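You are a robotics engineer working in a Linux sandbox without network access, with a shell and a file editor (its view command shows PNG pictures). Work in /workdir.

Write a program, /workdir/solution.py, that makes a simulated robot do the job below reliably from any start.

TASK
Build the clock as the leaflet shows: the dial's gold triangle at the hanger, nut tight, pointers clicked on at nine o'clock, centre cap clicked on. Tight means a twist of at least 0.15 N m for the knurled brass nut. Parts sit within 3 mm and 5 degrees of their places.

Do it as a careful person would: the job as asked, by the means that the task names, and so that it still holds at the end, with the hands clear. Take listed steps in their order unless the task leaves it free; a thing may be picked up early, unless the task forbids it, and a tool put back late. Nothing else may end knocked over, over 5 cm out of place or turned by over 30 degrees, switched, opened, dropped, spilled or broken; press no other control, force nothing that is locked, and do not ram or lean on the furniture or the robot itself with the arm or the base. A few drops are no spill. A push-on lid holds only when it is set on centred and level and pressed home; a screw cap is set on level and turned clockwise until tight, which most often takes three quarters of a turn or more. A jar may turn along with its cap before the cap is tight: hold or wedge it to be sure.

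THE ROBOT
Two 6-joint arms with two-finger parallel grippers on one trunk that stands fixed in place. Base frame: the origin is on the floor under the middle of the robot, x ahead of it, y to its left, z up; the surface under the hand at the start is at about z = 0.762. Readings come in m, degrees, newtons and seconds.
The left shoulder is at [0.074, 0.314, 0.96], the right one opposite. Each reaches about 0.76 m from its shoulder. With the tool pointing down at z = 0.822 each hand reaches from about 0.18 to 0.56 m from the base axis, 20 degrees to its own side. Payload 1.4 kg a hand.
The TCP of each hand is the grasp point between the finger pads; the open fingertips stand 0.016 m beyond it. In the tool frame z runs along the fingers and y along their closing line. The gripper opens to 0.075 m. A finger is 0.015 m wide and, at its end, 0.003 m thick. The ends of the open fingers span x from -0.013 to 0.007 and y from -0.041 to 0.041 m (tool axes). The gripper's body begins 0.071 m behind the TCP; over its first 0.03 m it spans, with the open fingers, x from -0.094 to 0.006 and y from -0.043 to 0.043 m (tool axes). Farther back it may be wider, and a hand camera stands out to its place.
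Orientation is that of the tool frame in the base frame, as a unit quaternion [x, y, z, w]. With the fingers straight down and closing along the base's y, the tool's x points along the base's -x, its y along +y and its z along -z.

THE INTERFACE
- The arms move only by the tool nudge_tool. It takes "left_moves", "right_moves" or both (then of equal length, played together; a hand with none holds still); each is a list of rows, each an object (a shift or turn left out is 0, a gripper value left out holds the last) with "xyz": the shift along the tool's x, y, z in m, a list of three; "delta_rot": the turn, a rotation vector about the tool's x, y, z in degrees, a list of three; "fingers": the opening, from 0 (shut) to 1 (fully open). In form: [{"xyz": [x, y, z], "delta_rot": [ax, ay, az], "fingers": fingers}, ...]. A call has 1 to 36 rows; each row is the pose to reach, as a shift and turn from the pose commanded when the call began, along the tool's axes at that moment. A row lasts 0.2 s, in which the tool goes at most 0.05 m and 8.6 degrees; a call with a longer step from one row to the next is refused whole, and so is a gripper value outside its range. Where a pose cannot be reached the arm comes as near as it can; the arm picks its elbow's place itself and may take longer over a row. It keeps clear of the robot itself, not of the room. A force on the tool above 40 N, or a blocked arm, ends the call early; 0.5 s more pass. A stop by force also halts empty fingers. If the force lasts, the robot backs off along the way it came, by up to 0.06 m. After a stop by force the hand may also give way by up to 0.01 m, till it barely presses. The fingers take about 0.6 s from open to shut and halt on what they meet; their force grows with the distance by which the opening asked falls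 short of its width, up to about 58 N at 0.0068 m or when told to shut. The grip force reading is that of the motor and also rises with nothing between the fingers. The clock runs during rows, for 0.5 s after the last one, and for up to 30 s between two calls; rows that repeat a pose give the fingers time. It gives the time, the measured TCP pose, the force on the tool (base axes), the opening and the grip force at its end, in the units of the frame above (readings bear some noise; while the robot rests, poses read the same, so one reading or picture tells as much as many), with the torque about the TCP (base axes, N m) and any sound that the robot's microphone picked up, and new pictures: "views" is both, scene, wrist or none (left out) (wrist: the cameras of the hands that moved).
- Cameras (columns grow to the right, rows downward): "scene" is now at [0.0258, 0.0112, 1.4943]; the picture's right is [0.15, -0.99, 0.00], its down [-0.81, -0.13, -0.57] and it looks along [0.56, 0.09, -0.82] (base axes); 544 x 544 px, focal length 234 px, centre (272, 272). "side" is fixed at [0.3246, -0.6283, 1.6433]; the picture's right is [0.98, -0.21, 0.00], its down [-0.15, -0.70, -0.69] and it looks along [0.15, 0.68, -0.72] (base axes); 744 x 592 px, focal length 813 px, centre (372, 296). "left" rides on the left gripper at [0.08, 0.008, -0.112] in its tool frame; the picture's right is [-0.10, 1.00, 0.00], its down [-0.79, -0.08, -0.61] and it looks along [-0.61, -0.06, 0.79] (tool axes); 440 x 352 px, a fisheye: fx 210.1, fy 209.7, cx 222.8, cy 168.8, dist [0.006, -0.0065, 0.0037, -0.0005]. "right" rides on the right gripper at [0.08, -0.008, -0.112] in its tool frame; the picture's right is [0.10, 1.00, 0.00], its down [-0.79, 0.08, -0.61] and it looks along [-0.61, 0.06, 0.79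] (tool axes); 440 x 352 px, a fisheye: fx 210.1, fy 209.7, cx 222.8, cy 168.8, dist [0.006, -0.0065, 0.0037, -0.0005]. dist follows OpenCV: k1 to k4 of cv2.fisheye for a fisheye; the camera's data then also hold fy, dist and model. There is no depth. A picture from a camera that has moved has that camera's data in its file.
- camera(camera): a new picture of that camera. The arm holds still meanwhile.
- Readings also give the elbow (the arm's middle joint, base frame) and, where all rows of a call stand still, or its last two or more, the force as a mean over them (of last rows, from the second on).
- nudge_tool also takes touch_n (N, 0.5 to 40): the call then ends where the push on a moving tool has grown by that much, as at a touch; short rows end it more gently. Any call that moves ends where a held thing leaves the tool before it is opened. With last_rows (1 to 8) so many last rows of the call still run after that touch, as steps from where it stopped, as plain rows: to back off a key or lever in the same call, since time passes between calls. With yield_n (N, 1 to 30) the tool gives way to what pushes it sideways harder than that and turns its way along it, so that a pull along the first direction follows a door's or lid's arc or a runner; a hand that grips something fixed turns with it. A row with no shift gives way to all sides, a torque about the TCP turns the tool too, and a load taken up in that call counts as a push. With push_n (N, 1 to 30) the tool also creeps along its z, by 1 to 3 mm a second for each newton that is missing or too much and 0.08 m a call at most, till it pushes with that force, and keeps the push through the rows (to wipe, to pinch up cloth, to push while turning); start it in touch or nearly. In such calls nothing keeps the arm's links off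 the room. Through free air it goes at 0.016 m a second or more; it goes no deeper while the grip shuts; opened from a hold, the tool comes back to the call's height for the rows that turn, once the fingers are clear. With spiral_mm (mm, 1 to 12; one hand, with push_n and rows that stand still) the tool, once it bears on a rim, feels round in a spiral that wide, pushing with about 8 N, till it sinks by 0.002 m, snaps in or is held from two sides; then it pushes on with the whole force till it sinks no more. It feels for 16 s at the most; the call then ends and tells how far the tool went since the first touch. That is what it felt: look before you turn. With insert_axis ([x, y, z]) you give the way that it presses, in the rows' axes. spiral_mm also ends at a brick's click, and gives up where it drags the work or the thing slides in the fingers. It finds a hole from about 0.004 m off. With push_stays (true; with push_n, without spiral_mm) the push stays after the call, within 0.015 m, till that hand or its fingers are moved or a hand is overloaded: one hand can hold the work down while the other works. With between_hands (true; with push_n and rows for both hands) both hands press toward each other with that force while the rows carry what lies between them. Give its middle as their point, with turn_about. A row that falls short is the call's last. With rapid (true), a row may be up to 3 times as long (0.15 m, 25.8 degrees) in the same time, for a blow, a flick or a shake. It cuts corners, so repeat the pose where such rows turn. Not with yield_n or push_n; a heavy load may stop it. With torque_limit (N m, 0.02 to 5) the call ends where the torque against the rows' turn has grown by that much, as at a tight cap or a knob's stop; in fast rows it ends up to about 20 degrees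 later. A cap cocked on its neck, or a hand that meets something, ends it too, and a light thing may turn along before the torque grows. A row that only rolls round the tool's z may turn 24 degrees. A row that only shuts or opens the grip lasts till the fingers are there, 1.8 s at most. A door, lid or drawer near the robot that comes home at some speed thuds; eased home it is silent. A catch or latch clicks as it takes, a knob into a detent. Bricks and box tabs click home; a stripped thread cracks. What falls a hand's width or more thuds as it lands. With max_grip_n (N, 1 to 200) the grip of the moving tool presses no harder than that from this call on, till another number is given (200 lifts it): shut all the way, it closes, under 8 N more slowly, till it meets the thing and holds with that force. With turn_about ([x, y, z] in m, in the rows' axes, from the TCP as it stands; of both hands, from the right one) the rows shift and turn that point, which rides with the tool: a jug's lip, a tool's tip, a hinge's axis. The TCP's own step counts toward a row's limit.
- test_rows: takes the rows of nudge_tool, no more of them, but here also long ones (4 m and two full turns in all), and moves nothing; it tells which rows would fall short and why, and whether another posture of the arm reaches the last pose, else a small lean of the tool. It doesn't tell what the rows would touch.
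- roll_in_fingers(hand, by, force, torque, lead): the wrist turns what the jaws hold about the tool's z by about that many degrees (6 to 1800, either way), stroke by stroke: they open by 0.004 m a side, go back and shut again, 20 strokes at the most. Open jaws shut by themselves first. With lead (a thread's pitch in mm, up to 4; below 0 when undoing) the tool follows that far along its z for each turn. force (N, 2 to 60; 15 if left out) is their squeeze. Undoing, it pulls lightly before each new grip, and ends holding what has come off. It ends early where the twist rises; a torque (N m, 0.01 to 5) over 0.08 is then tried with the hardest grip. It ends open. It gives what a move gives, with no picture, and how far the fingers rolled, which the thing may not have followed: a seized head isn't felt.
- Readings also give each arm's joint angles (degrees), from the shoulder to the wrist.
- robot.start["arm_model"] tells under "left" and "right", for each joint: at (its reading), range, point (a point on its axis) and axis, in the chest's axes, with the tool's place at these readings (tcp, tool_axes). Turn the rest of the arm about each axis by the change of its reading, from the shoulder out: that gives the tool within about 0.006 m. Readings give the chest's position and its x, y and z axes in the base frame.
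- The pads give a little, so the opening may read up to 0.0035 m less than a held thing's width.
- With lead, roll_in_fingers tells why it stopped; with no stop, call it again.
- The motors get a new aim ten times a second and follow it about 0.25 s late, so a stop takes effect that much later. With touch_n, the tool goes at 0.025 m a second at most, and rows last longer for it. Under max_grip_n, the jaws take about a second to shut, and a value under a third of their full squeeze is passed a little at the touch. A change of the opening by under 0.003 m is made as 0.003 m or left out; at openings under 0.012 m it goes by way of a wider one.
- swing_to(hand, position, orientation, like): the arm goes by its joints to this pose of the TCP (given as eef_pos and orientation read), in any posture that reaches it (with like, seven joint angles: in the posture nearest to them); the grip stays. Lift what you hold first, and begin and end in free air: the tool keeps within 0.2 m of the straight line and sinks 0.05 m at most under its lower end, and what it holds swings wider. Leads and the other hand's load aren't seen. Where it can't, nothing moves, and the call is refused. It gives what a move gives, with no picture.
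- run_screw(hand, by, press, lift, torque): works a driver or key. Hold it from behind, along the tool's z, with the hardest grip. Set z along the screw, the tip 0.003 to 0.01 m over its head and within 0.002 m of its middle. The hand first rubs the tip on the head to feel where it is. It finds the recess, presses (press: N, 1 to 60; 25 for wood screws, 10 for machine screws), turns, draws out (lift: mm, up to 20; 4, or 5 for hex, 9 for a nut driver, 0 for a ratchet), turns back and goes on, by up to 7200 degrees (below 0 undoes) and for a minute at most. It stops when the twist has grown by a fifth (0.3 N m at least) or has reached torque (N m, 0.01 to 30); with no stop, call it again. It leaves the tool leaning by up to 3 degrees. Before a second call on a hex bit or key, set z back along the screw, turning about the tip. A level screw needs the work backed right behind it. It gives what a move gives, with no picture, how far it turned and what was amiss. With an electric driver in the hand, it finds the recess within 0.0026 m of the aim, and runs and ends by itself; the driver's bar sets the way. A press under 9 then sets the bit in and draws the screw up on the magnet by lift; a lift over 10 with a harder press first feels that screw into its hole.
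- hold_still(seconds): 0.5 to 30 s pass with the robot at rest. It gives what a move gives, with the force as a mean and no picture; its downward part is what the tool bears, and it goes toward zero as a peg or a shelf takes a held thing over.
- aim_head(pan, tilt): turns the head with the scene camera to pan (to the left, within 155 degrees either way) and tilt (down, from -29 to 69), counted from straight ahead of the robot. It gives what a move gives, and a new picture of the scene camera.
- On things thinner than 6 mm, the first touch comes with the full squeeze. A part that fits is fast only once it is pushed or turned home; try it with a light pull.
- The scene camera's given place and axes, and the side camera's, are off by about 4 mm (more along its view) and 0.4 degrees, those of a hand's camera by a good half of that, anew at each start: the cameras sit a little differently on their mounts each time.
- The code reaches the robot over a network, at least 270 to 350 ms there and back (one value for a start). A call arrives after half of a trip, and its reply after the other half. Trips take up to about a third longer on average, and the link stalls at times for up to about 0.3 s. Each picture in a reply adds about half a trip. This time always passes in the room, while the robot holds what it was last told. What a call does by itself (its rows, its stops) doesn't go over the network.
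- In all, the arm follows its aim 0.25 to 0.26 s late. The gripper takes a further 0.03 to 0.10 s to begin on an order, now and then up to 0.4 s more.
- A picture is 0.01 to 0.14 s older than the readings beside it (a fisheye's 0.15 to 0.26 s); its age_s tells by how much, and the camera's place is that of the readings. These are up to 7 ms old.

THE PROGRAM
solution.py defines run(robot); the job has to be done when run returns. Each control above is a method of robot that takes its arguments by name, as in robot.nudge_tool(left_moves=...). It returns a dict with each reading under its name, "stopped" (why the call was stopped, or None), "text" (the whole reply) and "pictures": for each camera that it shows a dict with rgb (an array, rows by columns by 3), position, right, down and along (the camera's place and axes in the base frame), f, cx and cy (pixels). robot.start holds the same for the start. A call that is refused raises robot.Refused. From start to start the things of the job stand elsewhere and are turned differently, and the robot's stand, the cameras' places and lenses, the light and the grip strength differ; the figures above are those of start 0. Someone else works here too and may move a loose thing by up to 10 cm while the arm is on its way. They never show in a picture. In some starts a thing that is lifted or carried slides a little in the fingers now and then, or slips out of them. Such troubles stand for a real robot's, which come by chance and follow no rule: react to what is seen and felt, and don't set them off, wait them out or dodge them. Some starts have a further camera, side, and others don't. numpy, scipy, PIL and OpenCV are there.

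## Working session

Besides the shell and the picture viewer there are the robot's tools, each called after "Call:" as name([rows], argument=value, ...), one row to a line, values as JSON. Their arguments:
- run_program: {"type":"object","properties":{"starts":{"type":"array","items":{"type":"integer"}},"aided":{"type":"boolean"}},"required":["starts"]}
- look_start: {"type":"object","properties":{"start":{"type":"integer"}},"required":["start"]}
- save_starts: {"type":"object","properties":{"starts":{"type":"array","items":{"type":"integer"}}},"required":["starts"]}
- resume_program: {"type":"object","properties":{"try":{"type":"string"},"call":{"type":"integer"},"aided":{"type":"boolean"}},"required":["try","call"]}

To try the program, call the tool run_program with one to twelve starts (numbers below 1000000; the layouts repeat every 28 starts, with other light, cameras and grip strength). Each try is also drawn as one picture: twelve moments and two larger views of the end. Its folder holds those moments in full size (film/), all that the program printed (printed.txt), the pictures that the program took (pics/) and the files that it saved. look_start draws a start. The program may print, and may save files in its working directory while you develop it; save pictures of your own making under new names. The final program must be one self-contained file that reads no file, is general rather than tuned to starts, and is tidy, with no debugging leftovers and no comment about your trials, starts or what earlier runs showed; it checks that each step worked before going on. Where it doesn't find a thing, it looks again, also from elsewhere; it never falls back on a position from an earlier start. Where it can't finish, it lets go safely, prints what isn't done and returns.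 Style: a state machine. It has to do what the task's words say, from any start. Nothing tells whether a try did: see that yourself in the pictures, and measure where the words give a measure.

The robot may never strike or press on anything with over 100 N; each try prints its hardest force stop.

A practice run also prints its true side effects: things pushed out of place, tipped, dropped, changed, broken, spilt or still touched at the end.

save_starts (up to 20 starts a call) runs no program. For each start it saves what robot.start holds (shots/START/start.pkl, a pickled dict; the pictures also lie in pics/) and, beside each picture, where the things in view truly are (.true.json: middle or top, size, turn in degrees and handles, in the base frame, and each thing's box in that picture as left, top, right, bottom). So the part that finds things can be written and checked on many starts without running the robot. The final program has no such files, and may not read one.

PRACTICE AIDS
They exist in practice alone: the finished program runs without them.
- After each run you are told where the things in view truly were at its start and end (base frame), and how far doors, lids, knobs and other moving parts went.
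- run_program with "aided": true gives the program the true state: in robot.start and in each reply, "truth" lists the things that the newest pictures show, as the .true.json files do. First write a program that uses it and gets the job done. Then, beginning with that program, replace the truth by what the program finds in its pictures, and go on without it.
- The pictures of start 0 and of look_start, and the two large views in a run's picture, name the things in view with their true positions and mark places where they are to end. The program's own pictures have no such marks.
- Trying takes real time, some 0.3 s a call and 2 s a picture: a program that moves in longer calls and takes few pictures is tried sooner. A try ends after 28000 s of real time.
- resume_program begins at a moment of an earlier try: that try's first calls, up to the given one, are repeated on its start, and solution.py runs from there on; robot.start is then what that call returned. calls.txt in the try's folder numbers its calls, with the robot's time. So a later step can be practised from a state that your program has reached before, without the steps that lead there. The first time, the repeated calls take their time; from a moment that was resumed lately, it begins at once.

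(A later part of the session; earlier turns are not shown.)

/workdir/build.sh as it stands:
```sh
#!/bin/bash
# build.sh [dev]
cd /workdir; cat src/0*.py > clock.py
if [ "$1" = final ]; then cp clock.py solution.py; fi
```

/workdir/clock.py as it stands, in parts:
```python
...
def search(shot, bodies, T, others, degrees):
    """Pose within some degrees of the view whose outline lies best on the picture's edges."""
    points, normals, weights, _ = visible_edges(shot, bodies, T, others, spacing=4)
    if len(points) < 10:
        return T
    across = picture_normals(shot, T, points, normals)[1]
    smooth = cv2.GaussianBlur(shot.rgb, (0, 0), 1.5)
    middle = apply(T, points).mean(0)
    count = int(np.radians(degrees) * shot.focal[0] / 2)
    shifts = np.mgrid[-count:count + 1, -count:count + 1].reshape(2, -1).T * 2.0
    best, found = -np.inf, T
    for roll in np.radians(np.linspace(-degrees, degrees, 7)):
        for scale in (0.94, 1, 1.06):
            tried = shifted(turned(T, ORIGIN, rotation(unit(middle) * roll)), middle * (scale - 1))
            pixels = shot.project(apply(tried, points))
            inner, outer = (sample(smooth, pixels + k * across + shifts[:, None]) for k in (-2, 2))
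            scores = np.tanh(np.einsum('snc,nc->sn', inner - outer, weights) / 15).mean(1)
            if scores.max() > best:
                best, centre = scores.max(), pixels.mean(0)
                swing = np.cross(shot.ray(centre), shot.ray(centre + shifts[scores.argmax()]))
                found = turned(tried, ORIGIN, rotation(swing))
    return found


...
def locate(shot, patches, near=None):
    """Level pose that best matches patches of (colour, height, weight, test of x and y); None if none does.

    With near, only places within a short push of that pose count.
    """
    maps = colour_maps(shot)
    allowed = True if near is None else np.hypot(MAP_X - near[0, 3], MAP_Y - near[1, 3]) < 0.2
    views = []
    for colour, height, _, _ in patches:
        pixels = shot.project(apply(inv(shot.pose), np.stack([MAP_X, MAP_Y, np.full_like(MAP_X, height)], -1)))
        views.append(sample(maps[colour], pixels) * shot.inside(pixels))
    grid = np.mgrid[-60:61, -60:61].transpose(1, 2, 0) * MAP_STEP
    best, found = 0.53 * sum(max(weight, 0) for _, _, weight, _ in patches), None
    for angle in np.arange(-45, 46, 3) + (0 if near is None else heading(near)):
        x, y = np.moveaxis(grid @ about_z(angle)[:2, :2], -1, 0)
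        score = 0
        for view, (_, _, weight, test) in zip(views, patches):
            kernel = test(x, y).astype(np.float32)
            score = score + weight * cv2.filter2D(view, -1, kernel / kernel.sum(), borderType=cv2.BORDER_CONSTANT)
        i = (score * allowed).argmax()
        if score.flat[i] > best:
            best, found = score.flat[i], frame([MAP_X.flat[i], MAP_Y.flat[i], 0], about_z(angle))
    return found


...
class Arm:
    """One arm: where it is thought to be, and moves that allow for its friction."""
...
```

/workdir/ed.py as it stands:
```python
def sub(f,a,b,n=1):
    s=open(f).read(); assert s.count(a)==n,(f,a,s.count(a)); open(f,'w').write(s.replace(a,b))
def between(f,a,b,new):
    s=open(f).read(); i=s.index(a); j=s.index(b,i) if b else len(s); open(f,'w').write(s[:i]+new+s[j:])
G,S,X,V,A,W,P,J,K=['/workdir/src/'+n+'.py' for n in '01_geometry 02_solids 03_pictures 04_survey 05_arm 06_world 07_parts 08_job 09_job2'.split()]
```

```bash
cd /workdir; cat src/09_job2.py
```

```text
class Job(Moves):
    """The state machine. Each state is a method that returns the name of the next one."""

    def run(self):
        state = 'survey'
        while state:
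            try:
                state = self.step(state)
            except (Trouble, self.world.robot.Refused) as trouble:
                print(f'{self.name}: {trouble}')
                self.tries[self.name] += 1
                if state in ('give_up', 'finish'):
                    state = 'report'
                else:
                    state = 'recover' if self.tries[self.name] <= 5 else 'give_up'

    def step(self, state):
        return getattr(self, state)()

    # ---- beginning

    def survey(self):
        self.find(PATCHES)
        self.world.tie(self.world.hanger, self.clock, 0)
        return 'calibrate'

    def calibrate(self):
        """Finds each camera's place on its hand from the open fingers over the bare bench."""
        for arm in self.world.arms:
            for y, azimuth in ((0.17, -25), (0.12, -45), (0.22, -10)):
                arm.glide(frame([0.27, y * arm.sign, 0.84], lean(azimuth * arm.sign, -25)), FULL_OPENING)
                bodies, guess = arm.bodies(), inv(arm.camera)
                fit = Fit(arm.shoot(), bodies[:4], guess, placed(bodies[4:], guess), belief(0.003, 0.23),
                          pivot=ORIGIN, reaches=(10, 7, 4, 3, 2, 2))
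                if fit.share > 0.6:
                    arm.camera = inv(fit.pose)
                    break
            else:
                raise NotSeen(f'the {arm.side} fingers do not show clearly')
            self.park(arm)
        return 'choose'

    def choose(self):
        """Takes the work up where the next part stands."""
        if not self.todo:
            return 'finish'
        if self.arm and self.arm.part:
            return 'watch' if self.name == 'dial' else 'thread'
        if self.holder is None:
            return 'search'
        if self.threaded:
            return {'dial': 'turn_dial', 'nut': 'run_down_nut'}.get(self.name, 'inspect')
        return 'fetch_dial' if self.name == 'dial' else 'fetch'

    def done(self):
        print(f'{self.todo.pop(0)}: done')
        self.world.clicked = False
        return 'choose'

    # ---- the small parts

    def fetch(self):
        world, name, part, holder = self.world, self.name, self.part, self.holder
        arm = max(world.arms, key=self.plan)
        score, tilt, azimuth, at_shaft = self.plan(arm)
        if score == -np.inf:
            raise OutOfReach('neither hand can get at it')
        hold = max(part.hold, 0.0008) if self.astray else part.hold

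        def goal(height):
            return pinch(holder.place(name)[:3, 3] + (hold + height) * UP, azimuth, tilt)

        def look():
            world.sight(arm, holder, learn=False)

        self.take_over(arm)
        arm.glide(aloft(goal(0)), part.width + 0.02)
        world.sight(arm, holder, span=9)
        _, tilt, azimuth, at_shaft = max(self.plan(arm), (-1e3, tilt, azimuth, at_shaft))
        if part.angle is not None and over_blade(heading(holder.place(name)) - azimuth):
            hold += 0.0008
        shown = []
        for height, step, span in ((0.045, 0.02, 3), (0.016, 0.012, 0), (0.003, 0.004, 0)):
            arm.move(goal(height), step=step)
            shot, fit = world.sight(arm, holder, span)
            shown.append(holder.share_of(name, fit))
            if self.astray:
                _, share, pose = self.measure_loose(arm, shot, holder.place(name))
                if share > 0.5:
                    holder.parts[name], shown[-1] = inv(holder.pose) @ pose, share
        if max(shown) < 0.4:
            self.miss()
        arm.servo(CORNER, apply(goal(0), CORNER), look, azimuth, (0.0008, 0.0007, 0.0007))
        arm.play([arm.command] * 6, 0, max_grip_n=part.grip)
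        look()
        seated = self.threaded and holder.parts[name][2, 3] < part.seat + 0.003
        self.pick_up(arm, inv(arm.pose) @ holder.place(name))
        self.grasp = tilt, at_shaft
        if seated and part.angle is not None:
            self.turn(arm, arm.pose, at_shaft - azimuth)
            return 'align'
        arm.move(shifted(arm.pose, 0.03 * UP), step=0.004)
        self.check_load(arm, arm.shoot())
        return 'thread'

    def thread(self):
        world, arm, part = self.world, self.arm, self.part
        tilt, azimuth = self.grasp

        def goal(height):
            R = lean(azimuth, tilt)
            if part.angle is not None:
                R = about_z(np.clip(self.off_its_hour(frame(R=R) @ arm.load), -leeway, leeway)) @ R
            return frame(self.on_shaft(height) - R @ arm.load[:3, 3], R)

        def look(closely=False):
            shot, _ = world.sight(arm, self.clock, learn=False)
            if closely or not self.holds(arm):
                self.check_load(arm, shot)

        for leeway in (20, 10, 5, 0):    # how far the hand may turn to make up for a pointer's angle in it
            if arm.bend([aloft(goal(0))]) and arm.bend([goal(part.rest)]) > 42:
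                break
        self.rise(arm)
        arm.glide(aloft(goal(0)))
        self.check_load(arm, world.sight(arm, self.clock, span=9)[0])
        for height, step in ((0.018, 0.012), (0.007, 0.004)):
            arm.move(goal(SHAFT_TOP + height), step=step)
            shot, _ = world.sight(arm, self.clock)
        self.check_load(arm, shot)
        self.centre_dial(arm, shot)
        self.lower(arm, look, UPRIGHT, doubt=(0.0012, 0.0005))
        if self.name in CLICKING:
            return 'press' if part.angle is None else 'align'
        return 'start_nut' if self.name == 'nut' else 'release'

    def align(self):
        """Turns a pointer to its hour; one that is far off or hard to see is set down, to be looked at from above."""
        arm = self.arm
        for _ in range(5):
            share = self.check_load(arm, self.world.sight(arm, self.clock, learn=False)[0])
            miss = self.off_its_hour(arm.pose @ arm.load)
            if abs(miss) > 12 or share < 0.65:
                break
            if abs(miss) < 2:
                return 'press'
            self.turn(arm, arm.pose, miss)
        return 'release'

    def press(self):
        """Presses the held part home, as hard as the pads' friction allows."""
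        self.bear_down(self.arm, self.arm.load[:3, 3], most=27)
        return 'release'

    def release(self):
        self.put_down(self.arm, self.part.rest if self.waiting else self.part.seat)
        self.let_go(self.arm, lift=0.03)
        return 'inspect'

    def inspect(self):
        """Checks the part where it was left; one that is not home yet is pushed or taken up again."""
        part = self.part
        self.lay(self.clock.parts[self.name][2, 3], heading(self.clock.parts[self.name]))
        pose = self.survey_part(self.arm)
        high = pose[2, 3] > part.seat + 0.003
        askew = 0 if part.angle is None else abs(self.off_its_hour(self.clock.pose @ pose))
        self.lay(pose[2, 3] if high else part.rest if self.waiting else part.seat, heading(pose))
        if self.world.clicked and (high or askew > 5):
            self.faults.append(f'the {self.name} has clicked on out of place')
        if self.world.clicked or not (high or self.waiting):
            return 'done'
        self.count(f'fresh starts with the {self.name}', 6)
        return 'fetch' if high or askew > 3 else 'push'

    def push(self):
        """Pushes a part home from above, with the fingertips on either side of the shaft."""
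        top = self.on_shaft(self.part.rest + max(solid.starts[:, 2].max() for solid in SHAPES[self.name]))

        def post(arm, tilt, height):
            R = lean(arm.radial(top), tilt)
            return frame(top + height * UP - R @ CORNER, R)

        def look():
            self.world.sight(arm, self.clock, learn=False)

        def ease(arm, tilt):
            return min(arm.bend([aloft(post(arm, tilt, 0))]) and arm.bend([post(arm, tilt, 0)]), 52) - 0.5 * tilt

        arm, tilt = max(product(self.world.arms, range(24, 49, 3)), key=lambda choice: ease(*choice))
        self.take_over(arm)
        arm.glide(aloft(post(arm, tilt, 0)), 2 * self.part.bore + 0.002)
        self.world.sight(arm, self.clock, span=9)
        for height in (0.016, 0.003):
            arm.move(post(arm, tilt, height), step=0.004)
            look()
        arm.servo(CORNER, top + 0.001 * UP, look, arm.radial(top), (0.0008, 0.0007, 0.001))
        self.bear_down(arm, CORNER, most=36)
        arm.move(shifted(arm.pose, 0.03 * UP), step=0.005)
        return 'inspect'

    # ---- the dial

    def fetch_dial(self):
        world, arm, board = self.world, self.world.left, self.board

        def goal(back, up):
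            centre = apply(board.place('dial'), DIAL_THICKNESS / 2 * UP)
            return shifted(edgewise(centre, azimuth, 10), up * UP - back * toward(azimuth))

        if self.holder is not board or board.parts['dial'][2, 3] < self.part.home[2, 3] - 0.006:
            raise OutOfReach('it can be taken by its rim only from its stand')
        for azimuth in range(-6 * abs(self.variation), -80, -3):
            if arm.bend([goal(0.04, 0.09), goal(0.04, 0.01), goal(0, 0), goal(0, 0.1)], margin=8 + 3 * self.variation):
                break
        self.take_over(arm)
        arm.glide(goal(0.04, 0.09), 0.032)
        world.sight(arm, board, span=9)
        for back, up, step in ((0.04, 0.012, 0.02), (0.02, 0.003, 0.012), (0, 0.002, 0.006)):
            arm.move(goal(back, up), step=step)
            world.sight(arm, board)
        start = arm.pose
        for opening, up in ((0.022, 0.003), (0.014, 0.006), (0, 0.008)):
            arm.move(shifted(start, up * UP), opening, strain=0, max_grip_n=self.part.grip)
            arm.play([arm.command] * 3, opening)
        self.pick_up(arm, inv(edgewise(DIAL_THICKNESS / 2 * UP, 0, 0)))
        arm.move(shifted(arm.pose, 0.03 * UP), step=0.006)
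        arm.move(shifted(start, 0.1 * UP))
        return 'watch'

    def watch(self):
        """Stations the right camera over the clock: the hand that holds the dial sees only its edge."""
        world = self.world
        self.overlook(world.right, back=0.06, height=0.125)
        world.sight(world.right, self.clock, span=9)
        world.sight(world.right, self.clock)
        world.tie(world.hanger, self.clock, 0)
        return 'thread_dial'

    def thread_dial(self):
        arm, observer, part = self.world.left, self.world.right, self.part

        def goal(height):
            R = edgewise(ORIGIN, azimuth, dip)[:3, :3]
            return frame(self.on_shaft(height) - R @ arm.load[:3, 3], R)

        def look(closely=False):
            if not self.holds(arm):
                raise Trouble('it has left the fingers')
            expected = arm.pose @ arm.load
            arm.bias[:3] += (self.see_dial(observer, expected, 2 * closely) - expected)[:3, 3]

        for dip, azimuth in ((dip, azimuth) for dip in range(3, 13) for azimuth in range(-90, -40, 3)):
            low = goal(part.seat)
            if arm.bend([goal(SHAFT_TOP + 0.025), low, shifted(low, -0.045 * low[:3, 2])]):
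                break
        arm.glide(goal(SHAFT_TOP + 0.025))
        arm.load = inv(arm.pose) @ self.see_dial(observer, arm.pose @ arm.load, span=5)
        for height, step in ((0.014, 0.008), (0.006, 0.004)):
            arm.move(goal(SHAFT_TOP + height), step=step)
            look()
        self.lower(arm, look, SIDEWAYS, doubt=(0.0012, 0.0012))
        self.note_dial(frame(self.on_shaft(part.seat), about_z(heading(arm.pose @ arm.load))))
        self.withdraw(arm)
        self.note_dial(self.see_dial(observer, self.clock.place('dial')))
        return 'turn_dial'

    def turn_dial(self):
        """Rubs the dial round till its triangle is at the hanger."""
        arm = self.arm
        self.take_over(arm)
        angle, lost = self.read_dial(arm), 0
        for _ in range(8):
            miss = DIAL_LEAD - angle
            if abs(miss) < 1.6:
                break
            by = np.clip(miss + lost * np.sign(miss), -60, 60) / np.interp(abs(miss), (5, 15), (1, 1.2))
            self.rub(arm, by)
            before, angle = angle, self.read_dial(arm)
            lost = np.clip((lost + np.sign(by) * (by + before - angle)) / 2, 0, 4) if abs(by) < 15 else 0
        if self.name == 'dial' and abs(angle) > 4:
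            raise Trouble('it does not turn to the hanger')
        self.find_shaft(arm)
        return 'done' if self.name == 'dial' else 'run_down_nut'

    # ---- the nut

    def start_nut(self):
        self.put_down(self.arm, self.part.rest)
        self.turn(self.arm, self.arm.pose, -12)
        self.let_go(self.arm, lift=0.03)
        return 'run_down_nut'

    def run_down_nut(self):
        """Spins the nut down with a light grip; a dial that has crept is set right while it is still free."""
        first, last = self.go_to_nut()
        while (gap := self.clock.parts['nut'][2, 3] - self.part.seat) > 0.0003:
            self.count('strokes', 90)
            self.stroke(first, last, grip=18)
            if gap < 0.0009 and self.dial_angle < -1.2:
                return 'turn_dial'
        return 'tighten'

    def tighten(self):
        """Turns the nut in small steps with a hard grip; it is tight once a fresh grip meets its twist at once."""
        _, first, last = self.strokes
        met = None
        for _ in range(14):
            before, met = met, self.stroke(first, last, grip=48, steps=int((first - last) / 7))
            if before and met and met <= 3:
                return 'check_nut'
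        raise Trouble('it does not get tight')

    def check_nut(self):
        self.world.loosen(self.clock, 0.0002, 1)
        self.find_shaft(self.arm)
        if self.survey_part(self.arm)[2, 3] > self.part.seat + 0.002 or abs(self.dial_angle) > 4.3:
            return 'undo_nut'
        return 'done'

    def undo_nut(self):
        """Frees the dial, or a nut that has jammed, by most of a turn."""
        self.count('loosenings', 2)
        first, last = self.go_to_nut()
        for _ in range(int(300 / (first - last - 15)) + 1):
            self.stroke(last + 15, first, grip=50)
        return 'turn_dial'

    # ---- trouble, and the end

    def recover(self):
        """Gets the hand clear and looks round afresh, so that the work can be taken up where it stands."""
        arm = self.arm
        if arm is None:
            return 'survey'
        arm.relax()
        if arm.part and self.holds(arm):
            self.rise(arm)
            return 'choose'
        if arm.part:
            self.lost_at = apply(arm.pose, arm.load[:3, 3])
            place = apply(inv(self.clock.pose), self.lost_at)
            if np.hypot(*place[:2]) < 0.005 and place[2] < SHAFT_TOP:
                self.put_down(arm, self.part.rest)
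        self.withdraw(arm)
        arm.bias[:] = 0
        if self.holder is not self.clock:
            self.find({self.board.name: BOARD_PATCHES + [DIAL_PATCH] * ('dial' in self.board.parts)}, again=True)
        return 'choose'

    def search(self):
        """Looks for a missing part: where it was lost, then over its board, over the clock and all round them."""
        places = [self.lost_at, self.board.pose[:3, 3], self.shaft]
        places += [self.lost_at + 0.13 * toward(azimuth) for azimuth in (180, 90, -90, 0)]
        for place in places:
            poses = [found.pose for _, found in self.spot(place, 10 * self.variation - 15)]
            # One picture leaves the distance open, so a find has to stay put when it is seen from another side.
            pairs = self.spot(poses[0][:3, 3], 10 * self.variation + 20, poses) if poses else []
            if pairs:
                _, found = min(pairs, key=lambda pair: np.linalg.norm((pair[1].pose - pair[0])[:3, 3]))
                self.note_part(found.pose)
                return 'choose'
        raise NotSeen('it cannot be found')

    def give_up(self):
        """Sets a held part back where it was taken from."""
        arm = self.arm
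        if arm is None:
            return 'finish'
        if arm.part and self.holds(arm):
            holder, pose = self.taken_at
            self.rise(arm)
            arm.glide(aloft(holder.pose @ pose))
            with suppress(NotSeen):
                self.world.sight(arm, holder, span=9)
            arm.move(shifted(holder.pose @ pose, 0.003 * UP), step=0.006)
        self.withdraw(arm)
        return 'finish'

    def finish(self):
        for arm in self.world.arms:
            self.park(arm)
        return 'report'

    def report(self):
        lacking = self.faults + [f'the {name} is not fitted' for name in self.todo]
        print(f'Not done: {"; ".join(lacking)}.' if lacking else 'The clock is built.')


def run(robot):
    Job(robot).run()
```

```bash
cd /workdir; cat dev.py; cat off.py; cat t34.py; cat solution.py
```

```text
"""dev harness: logs, overlays, pickles"""
import sys,pickle,glob,time,traceback,os
sys.path.insert(0,'/workdir')
import clock as C
from clock import *
np.set_printoptions(precision=1,suppress=True,linewidth=190)
S=dict(calls=0,job=None,verbose=False,draw=True,stop=None,reply=None,pics=0)
import builtins
say=builtins.print
def print(*a,**k):
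    if not S.get('file'): return say(*a)
    with open('log.txt','a') as f: say(*a,file=f)
def both(*a): print(*a); S.get('file') and not str(a[0]).endswith(': done') and say(*a)
C.print=both
def mm(x): return np.r_[x[:3]*1e3,np.degrees(x[3:])]
def wrapm(cls,name):
    def deco(f):
        old=getattr(cls,name)
        setattr(cls,name,lambda self,*a,**k:f(old,self,*a,**k))
    return deco
C.World.__getstate__=lambda s:{k:v for k,v in s.__dict__.items() if k!='robot'}
_ids={id(s):(n,i) for n,ss in list(SHAPES.items())+[('SHAFT',SHAFT)] for i,s in enumerate(ss)}
class P(pickle.Pickler):
    def persistent_id(s,o): return _ids.get(id(o)) if isinstance(o,Solid) else None
class U(pickle.Unpickler):
    def persistent_load(s,p): return (SHAFT if p[0]=='SHAFT' else SHAPES[p[0]])[p[1]]
@wrapm(C.World,'call')
def _(old,w,control,**k):
    r=old(w,control,**k); S['calls']+=1
    if r.get('pictures'): S['pics']+=1
    if 'clock' in r: S['reply']=r
    if r.get('truth'): S['truth']={**S.get('truth',{}),**{t['name']:(S['calls'],t) for t in r['truth']}}
    if r.get('stopped'): print('   STOP',S['calls'],r['stopped'])
    if r.get('heard'): print('   HEARD',S['calls'],r['heard'])
    for key in r:
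        if key not in w.robot.start and key not in('stopped','pictures','truth') and 'allow' not in key and 'mean' not in key and 'so far' not in key and 'camera' not in key and 'taken' not in key and key!='heard': print('   +',S['calls'],key,r[key])
    return r
def truth(*names):
    for n,(c,t) in S.get('truth',{}).items():
        if any(x in n for x in names) and c>=S['calls']-1 and 'board' not in n and 'centre' in t: print('      T',n[-12:],np.array(t['centre'])*1e3,'yaw',t.get('yaw'),'tilt',t.get('tilt'),t.get('foot_top_z'))
def overlay(shot,fit,tag,others=()):
    if not S['draw']: return
    s=2; im=cv2.resize(shot.rgb,None,fx=s,fy=s,interpolation=cv2.INTER_CUBIC).clip(0,255).astype(np.uint8)
    if hasattr(fit,'points'):
        for u,g in zip(shot.project(apply(fit.pose,fit.points)),fit.found): cv2.circle(im,tuple(np.round((u+.5)*s-.5).astype(int)),1,(0,255,0) if g else (255,0,0),-1)
    cv2.imwrite(f'd{S["calls"]:04d}_{tag}.jpg',im[:,:,::-1],[1,80])
@wrapm(C.Fit,'__init__')
def _(old,f,shot,*a,**k): old(f,shot,*a,**k); S['fit']=f
@wrapm(C.World,'sight')
def _(old,w,arm,thing,span=0,learn=True):
    before=inv(thing.pose)@arm.pose
    try: shot,fit=old(w,arm,thing,span,learn)
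    except NotSeen: overlay(S['shot'],S['fit'],'FAIL'); raise
    if learn or fit.share<.6: overlay(shot,fit,thing.name.split()[0])
    if learn or fit.share<.6: print(f'   sight {S["calls"]} {arm.side[0]} {thing.name[:5]} {fit.share:.2f} n{len(fit.found)} jump',mm(twist(inv(thing.pose)@arm.pose,before)))
    if learn and thing.dots() is not None:
        print('      dial %.1f'%heading(inv(w.hanger.pose)@w.clock.pose),'tri %.1f %.2f'%triangle_angle(shot,fit.pose@thing.parts['dial']),'dots',(fit.owners<0).sum()//2,(fit.found&(fit.owners<0)).sum()//2,'| T',*['%s %s %s %s'%(k,S['truth'][n][1].get('yaw'),S['truth'][n][1].get('tilt'),np.array(S['truth'][n][1]['centre'])*1e3) for k,n in(('d','poured clock dial'),('n','knurled brass nut'),('w','brass washer'),('m','clock movement')) if S.get('truth',{}).get(n,(0,))[0]==S['calls']])
    return shot,fit
@wrapm(C.Arm,'shoot')
def _(old,a): S['shot']=old(a); return S['shot']
@wrapm(C.World,'measure')
def _(old,w,arm,shot,solids,pose,*a,**k):
    r=old(w,arm,shot,solids,pose,*a,**k); _,share,T=r
    if S.get('quiet'): S['last']=S.get('last',[])+[(r,S['fit'],pose)]; return r
    n=_ids[id(solids[0])][0]
    if S.get('mute'):
        S['cands'].append((share,T[:3,3]*1e3,heading(T),1e3*np.linalg.norm(twist(T,pose)[:3]),S['fit']))
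    elif n!='dial' or 'dots' in k:
        overlay(shot,S['fit'],'m_'+n.split()[0]); X=inv(w.clock.pose)@T
        if n!='dial' or not S.get('inpulse'): print(f'   measure {S["calls"]} {n} {share:.2f} n{len(S["fit"].found)} d',mm(twist(T,pose)),'at',X[:3,3]*1e3,'hd %.1f sl %.1f'%(heading(X),slant(X))); truth({'cap':'centre cap','nut':'brass nut'}.get(n,n))
    return r
def report(j,arm,shot,r,n,t0):
    _,fit,pose=next(x for x in S['last'] if x[0].pose is r); k=len(S['last']); pose=t0
    if n=='dial' and S.get('inpulse') and fit.share>.65: return
    overlay(shot,fit,'m_'+n.split()[0]); X=inv(j.clock.pose)@r
    print(f'   measure {S["calls"]} {n} {fit.share:.2f} n{len(fit.found)} d',mm(twist(r,pose)),'at',X[:3,3]*1e3,'hd %.1f sl %.1f'%(heading(X),slant(X)),'k',k); truth({'cap':'centre cap','nut':'brass nut'}.get(n,n))
@wrapm(C.Moves,'find_part')
def _(old,j,arm,shot,guess,*a):
    S['quiet']=1; S['last']=[]
    try: r=old(j,arm,shot,guess,*a)
    finally: S['quiet']=0
    report(j,arm,shot,r.pose,j.name,guess); return r
@wrapm(C.Moves,'see_dial')
def _(old,j,arm,guess,span=0):
    S['quiet']=1; S['last']=[]
    try: r=old(j,arm,guess,span)
    except NotSeen: overlay(S['shot'],S['fit'],'FAIL'); raise
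    finally: S['quiet']=0
    report(j,arm,S['shot'],r,'dial',guess); S['fit']=next(x for x in S['last'] if x[0].pose is r)[1]; return r
@wrapm(C.Arm,'pulse')
def _(old,a,shift,az,point,look,joints):
    p0=apply(a.pose,point); S['inpulse']=1
    try: old(a,shift,az,point,look,joints)
    finally: S['inpulse']=0
    p=apply(a.pose,point); F=about_z(az); sh=a.world.clock.pose[:3,3]
    if S['verbose']: print('      pulse',S['calls'],'want',shift*1e3,'got',(p-p0)@F*1e3,*(('at',(p-sh)@F*1e3) if np.linalg.norm((p-sh)[:2])<.03 else ()),'kick',np.round(a.kicks[joints][:,list(joints)].ravel()*100).astype(int),'%.2f'%S['fit'].share)
@wrapm(C.Arm,'servo')
def _(old,a,point,goal,look,az,*b,**k):
    c=S['calls']; e=(goal-apply(a.pose,point))@about_z(az)*1e3
    try: old(a,point,goal,look,az,*b,**k)
    finally: print('   servo',(S['calls']-c)//2,'err',e,'->',(goal-apply(a.pose,point))@about_z(az)*1e3,'J3 %.0f'%a.q[2])
@wrapm(C.Moves,'lower')
def _(old,j,arm,*a,**k):
    c=S['calls']
    try: old(j,arm,*a,**k)
    finally: X=inv(j.clock.pose)@arm.pose@arm.load; print('   lowered',j.name,(S['calls']-c)//2,X[:3,3]*1e3,'hd %.1f'%heading(X),'q',arm.q,arm.side,'open %.1f'%(arm.opening*1e3))
@wrapm(C.Moves,'sink')
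def _(old,j,aim,where,*a):
    r=old(j,aim,where,*a); print('   sink aim',aim*1e3,'end',where()*1e3,'touches',len(r)); truth({'cap':'centre cap','nut':'brass nut'}.get(j.name,j.name)); return r
@wrapm(C.Arm,'play')
def _(old,a,*b,**k):
    try: old(a,*b,**k)
    finally:
        if S.get('bear'): print('      press',S['calls'],'F',np.array(S['reply'][a.side+'_force']),'strain',a.command-a.q,'open %.1f'%(a.opening*1e3))
@wrapm(C.Moves,'bear_down')
def _(old,j,arm,point,most):
    if S['state']=='press' and j.name[:3] in S.get('push',''): return
    S['bear']=1
    try: old(j,arm,point,most)
    finally: S['bear']=0
@wrapm(C.Arm,'glide')
def _(old,a,goal,*b,**k):
    j=S['job']; u=S.get('drop',{}).get(j.name[:3])
    if S['state']=='thread' and u is not None:
        del S['drop'][j.name[:3]]; old(a,shifted(a.pose,twist(goal,a.pose)*u)); w=a.opening
        a.relax(w+.01,rows=4); a.relax(0,rows=5); print('   DROPPED at',apply(a.pose,a.load[:3,3])*1e3); raise Stopped('emulated drop')
    old(a,goal,*b,**k)
@wrapm(C.Moves,'plan')
def _(old,j,arm):
    r=old(j,arm)
    if r[0]>-1e3 and r!=S.get('plan'): print('   plan',arm.side,np.array(r))
    S['plan']=r; return r
@wrapm(C.Moves,'spot')
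def _(old,j,place,swing,guesses=None):
    S['mute']=1; S['cands']=[]
    try: r=old(j,place,swing,guesses)
    finally: S['mute']=0
    c=sorted(S['cands'],key=lambda c:-c[0])[:4]; print('   spot',S['calls'],place*1e3,len(S['cands']),len(r),*['%.2f %s %.0f d%.1f |'%x[:4] for x in c]); truth({'cap':'centre cap','nut':'brass nut'}.get(j.name,j.name))
    if c: overlay(S['shot'],c[0][4],'search')
    return r
@wrapm(C.Moves,'note_part')
def _(old,j,pose): old(j,pose); print('   FOUND',j.name,pose[:3,3]*1e3,'hd %.0f'%heading(pose),'on',j.holder.name,'astray',j.astray)
@wrapm(C.Moves,'go_to_nut')
def _(old,j): r=old(j); print('   sweep',j.arm.side,np.array(j.strokes)); return r
@wrapm(C.Moves,'rub')
def _(old,j,arm,by): print('   rub %.1f from %.1f'%(by,j.dial_angle)); old(j,arm,by)
@wrapm(C.Thing,'share_of')
def _(old,t,n,fit): r=old(t,n,fit); print('      shown %.2f'%r); return r
@wrapm(C.Moves,'find')
def _(old,j,wanted,**k):
    old(j,wanted,**k)
    for n in wanted: T=j.world.things[n].pose; print('   found',n,T[:3,3]*1e3,'%.0f'%heading(T))
@wrapm(C.Moves,'turn')
def _(old,j,arm,start,by):
    t0=arm.torque[2]
    try: old(j,arm,start,by)
    finally: print('   stroke',S['calls'],'torque %.2f -> %.2f'%(t0,arm.torque[2]),'F',np.array(S['reply'][arm.side+'_force']),'grip',S['reply'][arm.side+'_grip_force'],'turn %.1f of %.1f'%(wrap(heading(arm.pose)-heading(start)),by),'open %.1f'%(arm.opening*1e3))
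class Stop(Exception): pass
@wrapm(C.Job,'step')
def _(old,j,state):
    tag=state+'_'+j.name.split()[0]; S['job']=j; S['state']=state
    if S.pop('first',None): return S['begin']
    if state not in('choose','done'):
        with open(f'j{S["calls"]:04d}_{tag}.pkl','wb') as f: P(f).dump(j)
        print(f'== {tag} call {S["calls"]} pics {S["pics"]} t {S["reply"]["clock"] if S["reply"] else 0} real {time.time()-S["t0"]:.0f}')
    if S['stop'] and tag.startswith(S['stop']): raise Stop
    if time.time()-S['t0']>S.get('limit',1e9): raise Stop
    return old(j,state)
def load(run,call,robot=None):
    j=U(open(sorted(glob.glob(f'/workdir/runs/{run}*/j{call:04d}_*.pkl'),key=os.path.getmtime)[-1],'rb')).load(); j.world.robot=robot; S['calls']=call; return j
def go(robot,run=None,call=0,state=None,**k):
    S['file']=True; S.update(k); S['t0']=time.time()
    j=load(run,call,robot) if run else Job(robot)
    if state: S['first']=True; S['begin']=state
    try: j.run()
    except Stop: pass
    except Exception: both(traceback.format_exc())
    both('END call',S['calls'],'pics',S['pics'],'real %.0f'%(time.time()-S['t0']),'cpu %.0f'%time.process_time()); return j
"""offline access to run pictures"""
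import sys,json,glob,re,pickle,cv2,numpy as np
sys.path.insert(0,'/workdir')
np.set_printoptions(precision=1,suppress=True,linewidth=200)
_c={}
def raw(run,c):
    D=glob.glob(f'/workdir/runs/{run}')[0]
    if D not in _c:
        cs=[int(l.split()[0]) for l in open(D+'/calls.txt') if l.split()[-1] in('camera','aim_head')]
        ps=sorted((p for p in glob.glob(D+'/pics/*.png') if '/000_' not in p),key=lambda p:int(p.split('/')[-1].split('_')[0]))
        _c[D]=dict(zip(cs[::-1],ps[::-1]))
    p=_c[D][c]; d=json.load(open(p.replace('.png','.json'))); d['rgb']=cv2.imread(p)[:,:,::-1].copy(); d['side']=p.split('_')[-1][:-4]; return d
def states(run):
    return sorted((int(re.search(r'/j(\d+)_',p)[1]),p.split('/')[-1][6:-4]) for p in glob.glob(f'/workdir/runs/{run}/j*.pkl'))
def sights(run):
    out=[];st=''
    for l in open(f'/workdir/runs/{run}/log.txt'):
        if l.startswith('=='): st=l.split()[1]
        m=re.match(r'\s+(sight|measure) (\d+) (\w+) +(\w+)',l)
        if m: out.append((st,m[1],int(m[2]),m[3],m[4]))
    return out
def draw(shot,fit,name,C,s=2):
    im=cv2.resize(shot.rgb,None,fx=s,fy=s,interpolation=cv2.INTER_CUBIC).clip(0,255).astype(np.uint8)
    for u,g in zip(shot.project(C.apply(fit.pose,fit.points)),fit.found): cv2.circle(im,tuple(np.round((u+.5)*s-.5).astype(int)),1,(0,255,0) if g else (255,0,0),-1)
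    cv2.imwrite(name,im[:,:,::-1])
import off,dev,time,sys,pickle,types
import clock as C
from clock import *
from builtins import print
def at(run,pk,call):
    """job from a pickle, with the arm put where picture `call` was taken"""
    j=dev.load(run,pk); d=off.raw(run,call); arm=getattr(j.world,d['side']); shot=Shot(d)
    T=shot.pose@inv(inv(arm.reading)@arm.reading@arm.camera)
    return j,arm,shot
def put(j,arm,shot,landmark):
    st=pickle.load(open(f'/workdir/shots/0/start.pkl','rb'))
    nominal=inv(frame(st[arm.side+'_eef_pos'],Rotation.from_quat(st[arm.side+'_orientation']).as_matrix()))@Shot(st['pictures'][arm.side]).pose
    q=arm.chain.inverse(shot.pose@inv(nominal),np.array([-arm.radial(shot.pose[:3,3]),40,90,0,90,0])); arm.q=arm.command=q
    C.Arm.shoot=lambda a:shot
    _,fit=j.world.sight(arm,landmark,span=9); return fit
def trial(run,pk,call,name=None,opening=None,land='board'):
    j,arm,shot=at(run,pk,call)
    if name:
        j.todo=[name]
    for t in j.world.things.values(): t.parts.pop(j.name,None)
    arm.part=None; arm.opening=opening or j.part.width+.02
    fit=put(j,arm,shot,j.board if land=='board' else j.clock); t=time.process_time()
    ps=j.likely_poses(arm,shot); res=[]
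    for g in ps:
        p,s=j.world.measure(arm,shot,SHAPES[j.name],g,(0.003,0.003,0.001),(0.3,0.3,6)); res.append((s,p,dev.S['fit']))
    res.sort(key=lambda r:-r[0]); print(run,call,j.name,'sight %.2f'%fit.share,len(ps),'cpu %.1f'%(time.process_time()-t),*['| %.2f n%d %s %.0f'%(s,len(f.found),p[:3,3]*1e3,heading(p)) for s,p,f in res[:4]])
    off.draw(shot,res[0][2],f'v/s_{run}_{call}_{j.name[:3]}.png',C)
dev.S['draw']=False; dev.print=lambda *a,**k:None
if __name__=='__main__':
    for c in(999,1001,1003): 
        try: trial('031_start20',997,c)
        except Exception as e: print(c,repr(e))
import sys,os,re
sys.path.insert(0,'/workdir')
import dev
def run(robot):
    m=re.search(r'start(\d+)',os.getcwd()); n=int(m[1]) if m else -1
    dev.say('n',n)
    dev.go(robot,verbose=True,limit=5200,push='hou min cap' if n in(15,25,24) else '',drop={27:{'min':.3},1:{'cap':.2},8:{'was':.15}}.get(n,{}))
```

```bash
cd /workdir; cat > e_tmp.py <<'E'
from ed import *
sub(X,"    best, found = -np.inf, T\n","    highest, found = -np.inf, T\n")
sub(X,"""            if scores.max() > best:
                best, centre =""","""            if scores.max() > highest:
                highest, centre =""")
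sub(V,"    best, found = 0.53","    highest, found = 0.53")
sub(V,"""        if score.flat[i] > best:
            best, found =""","""        if score.flat[i] > highest:
            highest, found =""")
sub('t37.py',"C.Arm.shoot=lambda a:shot","C.Arm.shoot=lambda a:shot; dev.S['shot']=shot")
E
python3 e_tmp.py; ./build.sh; (time timeout 550 python3 t37.py) 2>&1 | tail -50
```

```text
31_12 181 z7  1.9/0.76/  -0  1.4/0.69/  -0  1.9/0.78/  -0  1.8/0.79/  -0 0.7s
31_13 123 z66  1.5/0.87/  +0  1.5/0.88/  +0  1.6/0.86/  +0  1.5/0.90/  +0 0.2s
31_13 182 z7  1.9/0.80/  +0  1.9/0.82/  +0  2.0/0.80/  +0  1.9/0.82/  +0 0.7s
31_16 120 z66  0.9/0.72/  +1  0.8/0.67/  +1  0.9/0.68/  +1  1.0/0.72/  +1 1.1s
31_16 175 z7  2.1/0.73/  +0  1.8/0.80/  +0  1.7/0.75/  +0  1.8/0.75/  -0 0.7s
31_19 122 z66  1.1/0.79/  -0  1.1/0.77/  -0  1.1/0.78/  -0  1.1/0.76/  -0 0.7s
31_19 159 z7  1.7/0.79/  -0  1.7/0.77/  -0  1.6/0.80/  -0  0.4/0.78/  -0 0.7s
31_20 118 z65  1.5/0.89/  -0  0.7/0.75/  +0  1.5/0.88/  -0  1.1/0.84/  +0 0.5s
31_20 165 z7  1.2/0.79/  -0  1.2/0.80/  -0  3.0/0.79/  -0  1.2/0.80/  -0 0.8s
31_28 120 z64  2.9/0.86/ -89  3.0/0.85/ -89  2.9/0.88/ -89  3.0/0.87/ -89 0.5s
31_28 122 z64  2.6/0.86/ -89  2.7/0.84/ -89  2.8/0.86/ -89  2.8/0.86/ -89 0.4s
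31_4 112 z64  0.7/0.77/  +0  0.7/0.75/  +0  0.7/0.77/  +0  0.6/0.80/  +0 0.8s
31_4 169 z7  0.5/0.70/  -1  1.0/0.72/  -1  1.0/0.73/  -1  1.0/0.73/  -1 0.8s
31_5 161 z59  1.1/0.63/  +1  1.2/0.66/  +1  1.3/0.80/  +1  1.1/0.65/  +1 2.0s
31_5 224 z7  1.4/0.78/  -0  1.4/0.78/  -0  1.4/0.78/  -0  1.4/0.79/  -0 0.7s
31_6 108 z66  1.4/0.79/  -0  1.4/0.80/  -0  1.4/0.79/  -0  1.4/0.79/  -0 0.7s
31_6 159 z7  0.8/0.78/  +0  0.8/0.78/  +0  0.8/0.79/  +0  0.8/0.78/  +0 0.7s
31_7 114 z66  2.4/0.82/  +0  2.5/0.82/  +0  2.7/0.90/  +0  2.5/0.78/  +0 0.6s
31_7 157 z7  2.1/0.77/  -1  2.8/0.82/  -1  1.4/0.74/  -1  2.6/0.81/  -1 0.7s
31_9 132 z64  1.5/0.80/  -0  1.9/0.78/  -0  1.5/0.81/  -0  1.5/0.82/  -0 0.7s
31_9 171 z7  1.1/0.86/  +0  1.1/0.84/  +0  1.0/0.82/  +0  0.9/0.77/  +0 0.6s
36_1 122 z64  2.0/0.85/  +0  2.0/0.85/  +0  2.0/0.84/  +0  2.0/0.85/  +0 0.6s
36_1 173 z7  1.3/0.77/  -0  1.4/0.77/  -0  1.4/0.77/  -0  1.3/0.75/  -0 0.7s
36_12 113 z67  0.7/0.85/  +0  0.7/0.83/  +0  0.7/0.87/  +0  0.7/0.86/  +0 0.3s
36_12 247 z7  0.8/0.75/  -1  2.5/0.72/  -1  0.8/0.74/  -1  0.8/0.75/  -1 0.7s
36_15 110 z67  1.2/0.86/ -61  1.2/0.85/  -0  1.2/0.88/  -0  1.2/0.86/  -0 0.3s
36_15 153 z7  2.1/0.75/  +1  2.1/0.73/  +1  2.1/0.75/  +1  2.1/0.74/  +1 0.7s
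36_16 106 z68  1.5/0.78/  +0  1.5/0.76/  +0  1.5/0.76/  +0  1.5/0.76/  +0 0.7s
36_16 159 z7  1.2/0.83/  -0  1.2/0.76/  -0  1.2/0.77/  -0  1.2/0.75/  -0 0.7s
36_20 126 z68  1.2/0.83/  -0  1.3/0.87/  -0  1.4/0.84/  -0  1.3/0.85/  -0 0.7s
36_20 181 z7  2.7/0.78/ -90  1.1/0.77/  -0  1.8/0.81/  -0  2.0/0.80/  -0 0.7s
36_24 122 z69  1.4/0.92/  +0  1.5/0.90/  +0  1.4/0.91/  +0  1.5/0.90/  +0 0.2s
36_24 171 z7  2.2/0.80/  +0  2.0/0.78/  +0  2.1/0.80/  +1  2.0/0.81/  +0 0.8s
36_25 118 z66  1.0/0.86/  -0  0.7/0.78/  -0  0.9/0.83/  -0  0.8/0.80/  -0 0.6s
36_25 153 z7  1.7/0.80/  -0  1.0/0.75/  +0  1.2/0.69/  +0  1.4/0.77/  +0 0.8s
36_27 122 z70  0.9/0.75/  -0  0.9/0.74/  -0  0.9/0.75/  -0  0.9/0.79/  -0 0.8s
36_27 167 z7  1.7/0.78/  -0  1.7/0.74/  -0  1.7/0.78/  -0  1.7/0.76/  -0 0.8s
36_28 112 z64  9.0/0.62/ -91  1.1/0.88/  +1  1.0/0.83/  +1  1.0/0.84/  +1 0.9s
36_28 116 z45  3.1/0.88/  +1  3.1/0.88/  +1  3.1/0.89/  +1  3.3/0.88/  +1 0.2s
36_4 108 z67  0.8/0.78/  +0  1.0/0.85/  +0  0.9/0.80/  +0  1.0/0.84/  +0 0.8s
36_4 153 z7  0.6/0.76/  -0  0.7/0.74/  +0  1.7/0.76/  -0  0.5/0.72/  -0 0.8s
36_8 108 z65  1.4/0.89/  -0  1.6/0.90/  -0  1.6/0.90/  -0  1.4/0.89/  -0 0.2s
36_8 153 z7  1.5/0.69/  -0  1.5/0.69/  -0  1.5/0.68/  -0  2.2/0.75/  -0 0.8s
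36_9 104 z64  1.5/0.79/  +0  1.6/0.80/  +0  1.4/0.78/  +0  1.5/0.80/  +0 0.8s
36_9 155 z7 26.4/0.80/-177  1.5/0.73/  -0  1.4/0.79/  -0  1.8/0.71/  -0 0.7s
>3.5: 0.010416666666666666 median 1.4195371473430005

real	2m25.702s
user	2m7.401s
sys	0m0.675s
```

```bash
cd /workdir; sed -n '/== fetch_minute/,/== fetch_cap/p' runs/036_start4/log.txt | grep -v pulse | cut -c1-200 | head -70; ls t3[3-6].py; cat t36.py | head -40
```

```text
== fetch_minute call 746 pics 265 t 1228.1 real 2605
   plan left [ 19.7  48.  -44.5 -35.9]
   plan right [34.  36.  26.7 35.3]
   sight 749 r point 0.99 n199 jump [-1.4  0.9 -0.8  0.4 -0.4  0.7]
   plan right [34.  36.  26.7 35.3]
   sight 751 r point 0.97 n333 jump [ 1.   0.5  1.3  0.1 -0.  -0.1]
      shown 1.00
   sight 753 r point 0.97 n349 jump [-0.2 -0.1  0.  -0.   0.   0. ]
      shown 1.00
   sight 755 r point 0.97 n342 jump [-0.2  0.4  0.1  0.   0.1  0. ]
      shown 0.96
   servo 19 err [ 2.2  1.3 -4.3] -> [ 0.7 -0.1 -0.3] J3 127
   measure 797 minute pointer 0.53 n51 d [ 0.2 -0.2  1.  -0.  -0.8 -3.5] at [ -69.3 -292.7  -28.2] hd -11.5 sl 1.3
      T nute pointer [ 483. -228.  795.] yaw -82.0 tilt 2 [0.791, 0.799]
== thread_minute call 797 pics 290 t 1292.2 real 2683
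   sight 800 r clock 0.81 n249 jump [ 0.6 -2.4 -0.5 -0.6  0.4 -1. ]
      dial -0.7 tri 0.0 0.87 dots 11 11 | T d -90.0 0 [530.  59. 825.] n -84.0 0 [530.  60. 833.] w -83.0 0 [529.  59. 829.] m -90.0 0 [565.  60. 831.]
   measure 800 minute pointer 0.47 n53 d [ 0.  -0.   0.  -1.1 -1.1  0.7] at [ 0.  -3.4 65.7] hd -0.3 sl 1.7
      T nute pointer [557.  67. 886.] yaw -70.0 tilt 1 [0.882, 0.889]
   sight 802 r clock 0.81 n267 jump [ 1.  -0.2 -0.3 -0.  -0.1  0. ]
      dial -0.6 tri 0.0 0.85 dots 11 11 | T d -90.0 0 [530.  59. 825.] n -84.0 0 [530.  60. 833.] w -83.0 0 [529.  59. 829.] m -90.0 0 [565.  60. 831.]
   sight 804 r clock 0.86 n288 jump [-0.1 -1.2 -0.  -0.1  0.1 -0.1]
      dial -0.6 tri 0.0 0.84 dots 11 11 | T d -90.0 0 [530.  59. 825.] n -84.0 0 [530.  60. 833.] w -83.0 0 [529.  59. 829.] m -90.0 0 [565.  60. 831.]
   measure 804 minute pointer 0.53 n49 d [ 0.1 -0.1  0.2  0.4 -0.9  2.7] at [ 0.   1.2 43.8] hd 2.9 sl 2.2
      T nute pointer [557.  72. 864.] yaw -70.0 tilt 1 [0.86, 0.868]
   measure 804 SHAFT 0.56 n16 d [ 0.1 -0.1 -0.   0.   0.   0. ] at [ 0.1 -0.1 -0. ] hd 0.0 sl 0.0
   sink aim [0. 0.] end [ 0.6  1.  43.5] touches 3
      T nute pointer [557.  72. 864.] yaw -70.0 tilt 0 [0.86, 0.868]
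   measure 821 minute pointer 0.49 n45 d [-0.1  0.1 -0.2 -0.5  2.3  2.8] at [-3.7 -1.3 43.9] hd 5.7 sl 1.5
      T nute pointer [553.  70. 864.] yaw -70.0 tilt 0 [0.86, 0.868]
   sink aim [-0.8 -0.2] end [-0.4 -0.1 42.9] touches 3
      T nute pointer [557.  71. 863.] yaw -71.0 tilt 0 [0.859, 0.867]
   measure 852 minute pointer 0.52 n48 d [-0.1  0.1  0.1  1.2 -0.1 -1.6] at [-0.4 -0.1 44.7] hd 4.0 sl 0.2
      T nute pointer [557.  71. 865.] yaw -71.0 tilt 0 [0.861, 0.868]
   sink aim [-1.8  0. ] end [-2.  -0.1 31.7] touches 3
      T nute pointer [556.  70. 851.] yaw -71.0 tilt 1 [0.847, 0.856]
   lowered minute pointer 32 [-1.6 -1.3 31.7] hd 3.9 q [36.9 54.9 53.5 38.  89.3  3.1] right open 13.7
== align_minute call 868 pics 326 t 1373.0 real 2913
   measure 869 minute pointer 0.32 n25 d [-0.3  0.3  0.  -0.7  2.7  3.6] at [-1.8 -1.1 31.8] hd 7.4 sl 3.5
      T nute pointer [556.  70. 851.] yaw -71.0 tilt 1 [0.847, 0.856]
   measure 869 minute pointer 0.29 n35 d [ 1.6  1.3  4.1 -2.7  1.   3.3] at [ 0.1 -0.1 35.8] hd 7.1 sl 3.6
      T nute pointer [556.  70. 851.] yaw -71.0 tilt 1 [0.847, 0.856]
   stroke 870 torque 0.00 -> 0.02 F [-2.9 -3.7  2.4] grip 55.4 turn -3.5 of -3.6 open 13.7
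   measure 871 minute pointer 0.37 n27 d [-0.1  0.2  0.2 -1.  -0.7  2.4] at [-1.9 -1.1 31.9] hd 2.8 sl 1.2
      T nute pointer [557.  68. 851.] yaw -74.0 tilt 1 [0.847, 0.856]
   measure 871 minute pointer 0.61 n23 d [ 5.9  8.3 -4.1 -2.4 -2.4  6.2] at [ 4.2  7.  27.6] hd 6.8 sl 3.2
      T nute pointer [557.  68. 851.] yaw -74.0 tilt 1 [0.847, 0.856]
   stroke 872 torque 0.02 -> 0.01 F [-3.1 -2.4  2.7] grip 55.1 turn -6.1 of -6.5 open 13.7
   measure 873 minute pointer 0.58 n9 d [ 1.2 -1.8 -0.   0.2 -2.5  3.2] at [ 6.1  4.8 27.6] hd 4.0 sl 4.9
      T nute pointer [557.  65. 851.] yaw -80.0 tilt 1 [0.847, 0.856]
   stroke 874 torque 0.01 -> 0.00 F [-2.6 -2.2  2.9] grip 55.3 turn -3.5 of -3.7 open 13.7
   measure 875 minute pointer 0.83 n10 d [ 0.2 -0.4 -0.2  1.3 -0.3  1.3] at [ 6.6  4.  27.5] hd 1.9 sl 4.7
      T nute pointer [558.  64. 851.] yaw -84.0 tilt 1 [0.847, 0.856]
== press_minute call 875 pics 330 t 1380.4 real 2945
      press 876 F [1.1 1.2 6.5] strain [-0.   2.4  1.3  2.6 -0.6 -0.1] open 13.7
      press 877 F [0.5 0.1 9.7] strain [ 0.1  4.3  2.4  4.8 -0.9 -0.1] open 13.7
   HEARD 878 snap
      press 878 F [ 0.   0.9 16.5] strain [-0.1  6.2  2.3  7.2 -1.2 -0.1] open 13.7
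      press 879 F [-2.7 -1.4  1.3] strain [ 0.1  0.2 -0.7  0.7 -0.1 -0.1] open 13.7
== release_minute call 879 pics 330 t 1387.4 real 2971
== inspect_minute call 882 pics 330 t 1392.9 real 2981
   sight 886 r clock 0.77 n310 jump [-0.1 -1.  -0.4 -0.1  0.2  0.1]
      dial -0.5 tri 0.0 0.84 dots 10 10 | T d -90.0 0 [531.  60. 825.] n -84.0 0 [530.  60. 833.] w -83.0 0 [530.  60. 829.] m -90.0 0 [565.  60. 831.]
   measure 886 minute pointer 1.00 n45 d [ 0.1 -0.1  0.1  0.2 -0.1  5. ] at [ 0.1 -0.1 29.3] hd 6.3 sl 0.2
      T nute pointer [558.  63. 851.] yaw -84.0 tilt 0 [0.847, 0.854]
minute pointer: it has clicked on out of place
== recover_minute call 886 pics 331 t 1398.3 real 2987
== inspect_minute call 890 pics 331 t 1406.4 real 2993
   sight 893 r clock 0.87 n277 jump [-1.8  0.2  0.4 -0.1  0.1 -0.2]
      dial -0.5 tri 0.0 0.84 dots 10 10 | T d -90.0 0 [531.  60. 825.] n -84.0 0 [530.  60. 833.] w -83.0 0 [530.  60. 829.] m -90.0 0 [565.  60. 831.]
t33.py
t34.py
t35.py
t36.py
import glob,re,sys
import numpy as np
for f in sorted(glob.glob('runs/03[16]_*/log.txt')):
    L=open(f).read().split('\n== '); out=[]
    for b in L:
        if b.startswith(('fetch_hour','fetch_minute')):
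            m=re.findall(r'measure \d+ \w+ pointer (\S+) n\d+ d \[(.*?)\].*hd (\S+) .*\n\s+T .*yaw (\S+) tilt (\S+)',b); s=re.search(r'servo (\d+) err .*-> \[(.*?)\] J3 (\d+)',b); p=re.findall(r'plan (\w)\w+ \[(.*?)\]',b)
            if m and s and 'shown' in b:
                d=m[0][1].split(); out.append('%s n%s e[%s] J3 %s sh%s d%s hd%s T%+.0f'%(b[6],s[1],' '.join(s[2].split()),s[3],m[0][0],d[5],m[0][2],float(m[0][3])+(180 if b[6]=='h' else 90)))
    if out: print(f.split('/')[1][1:].replace('start',''),' | '.join(out[:3]))
```

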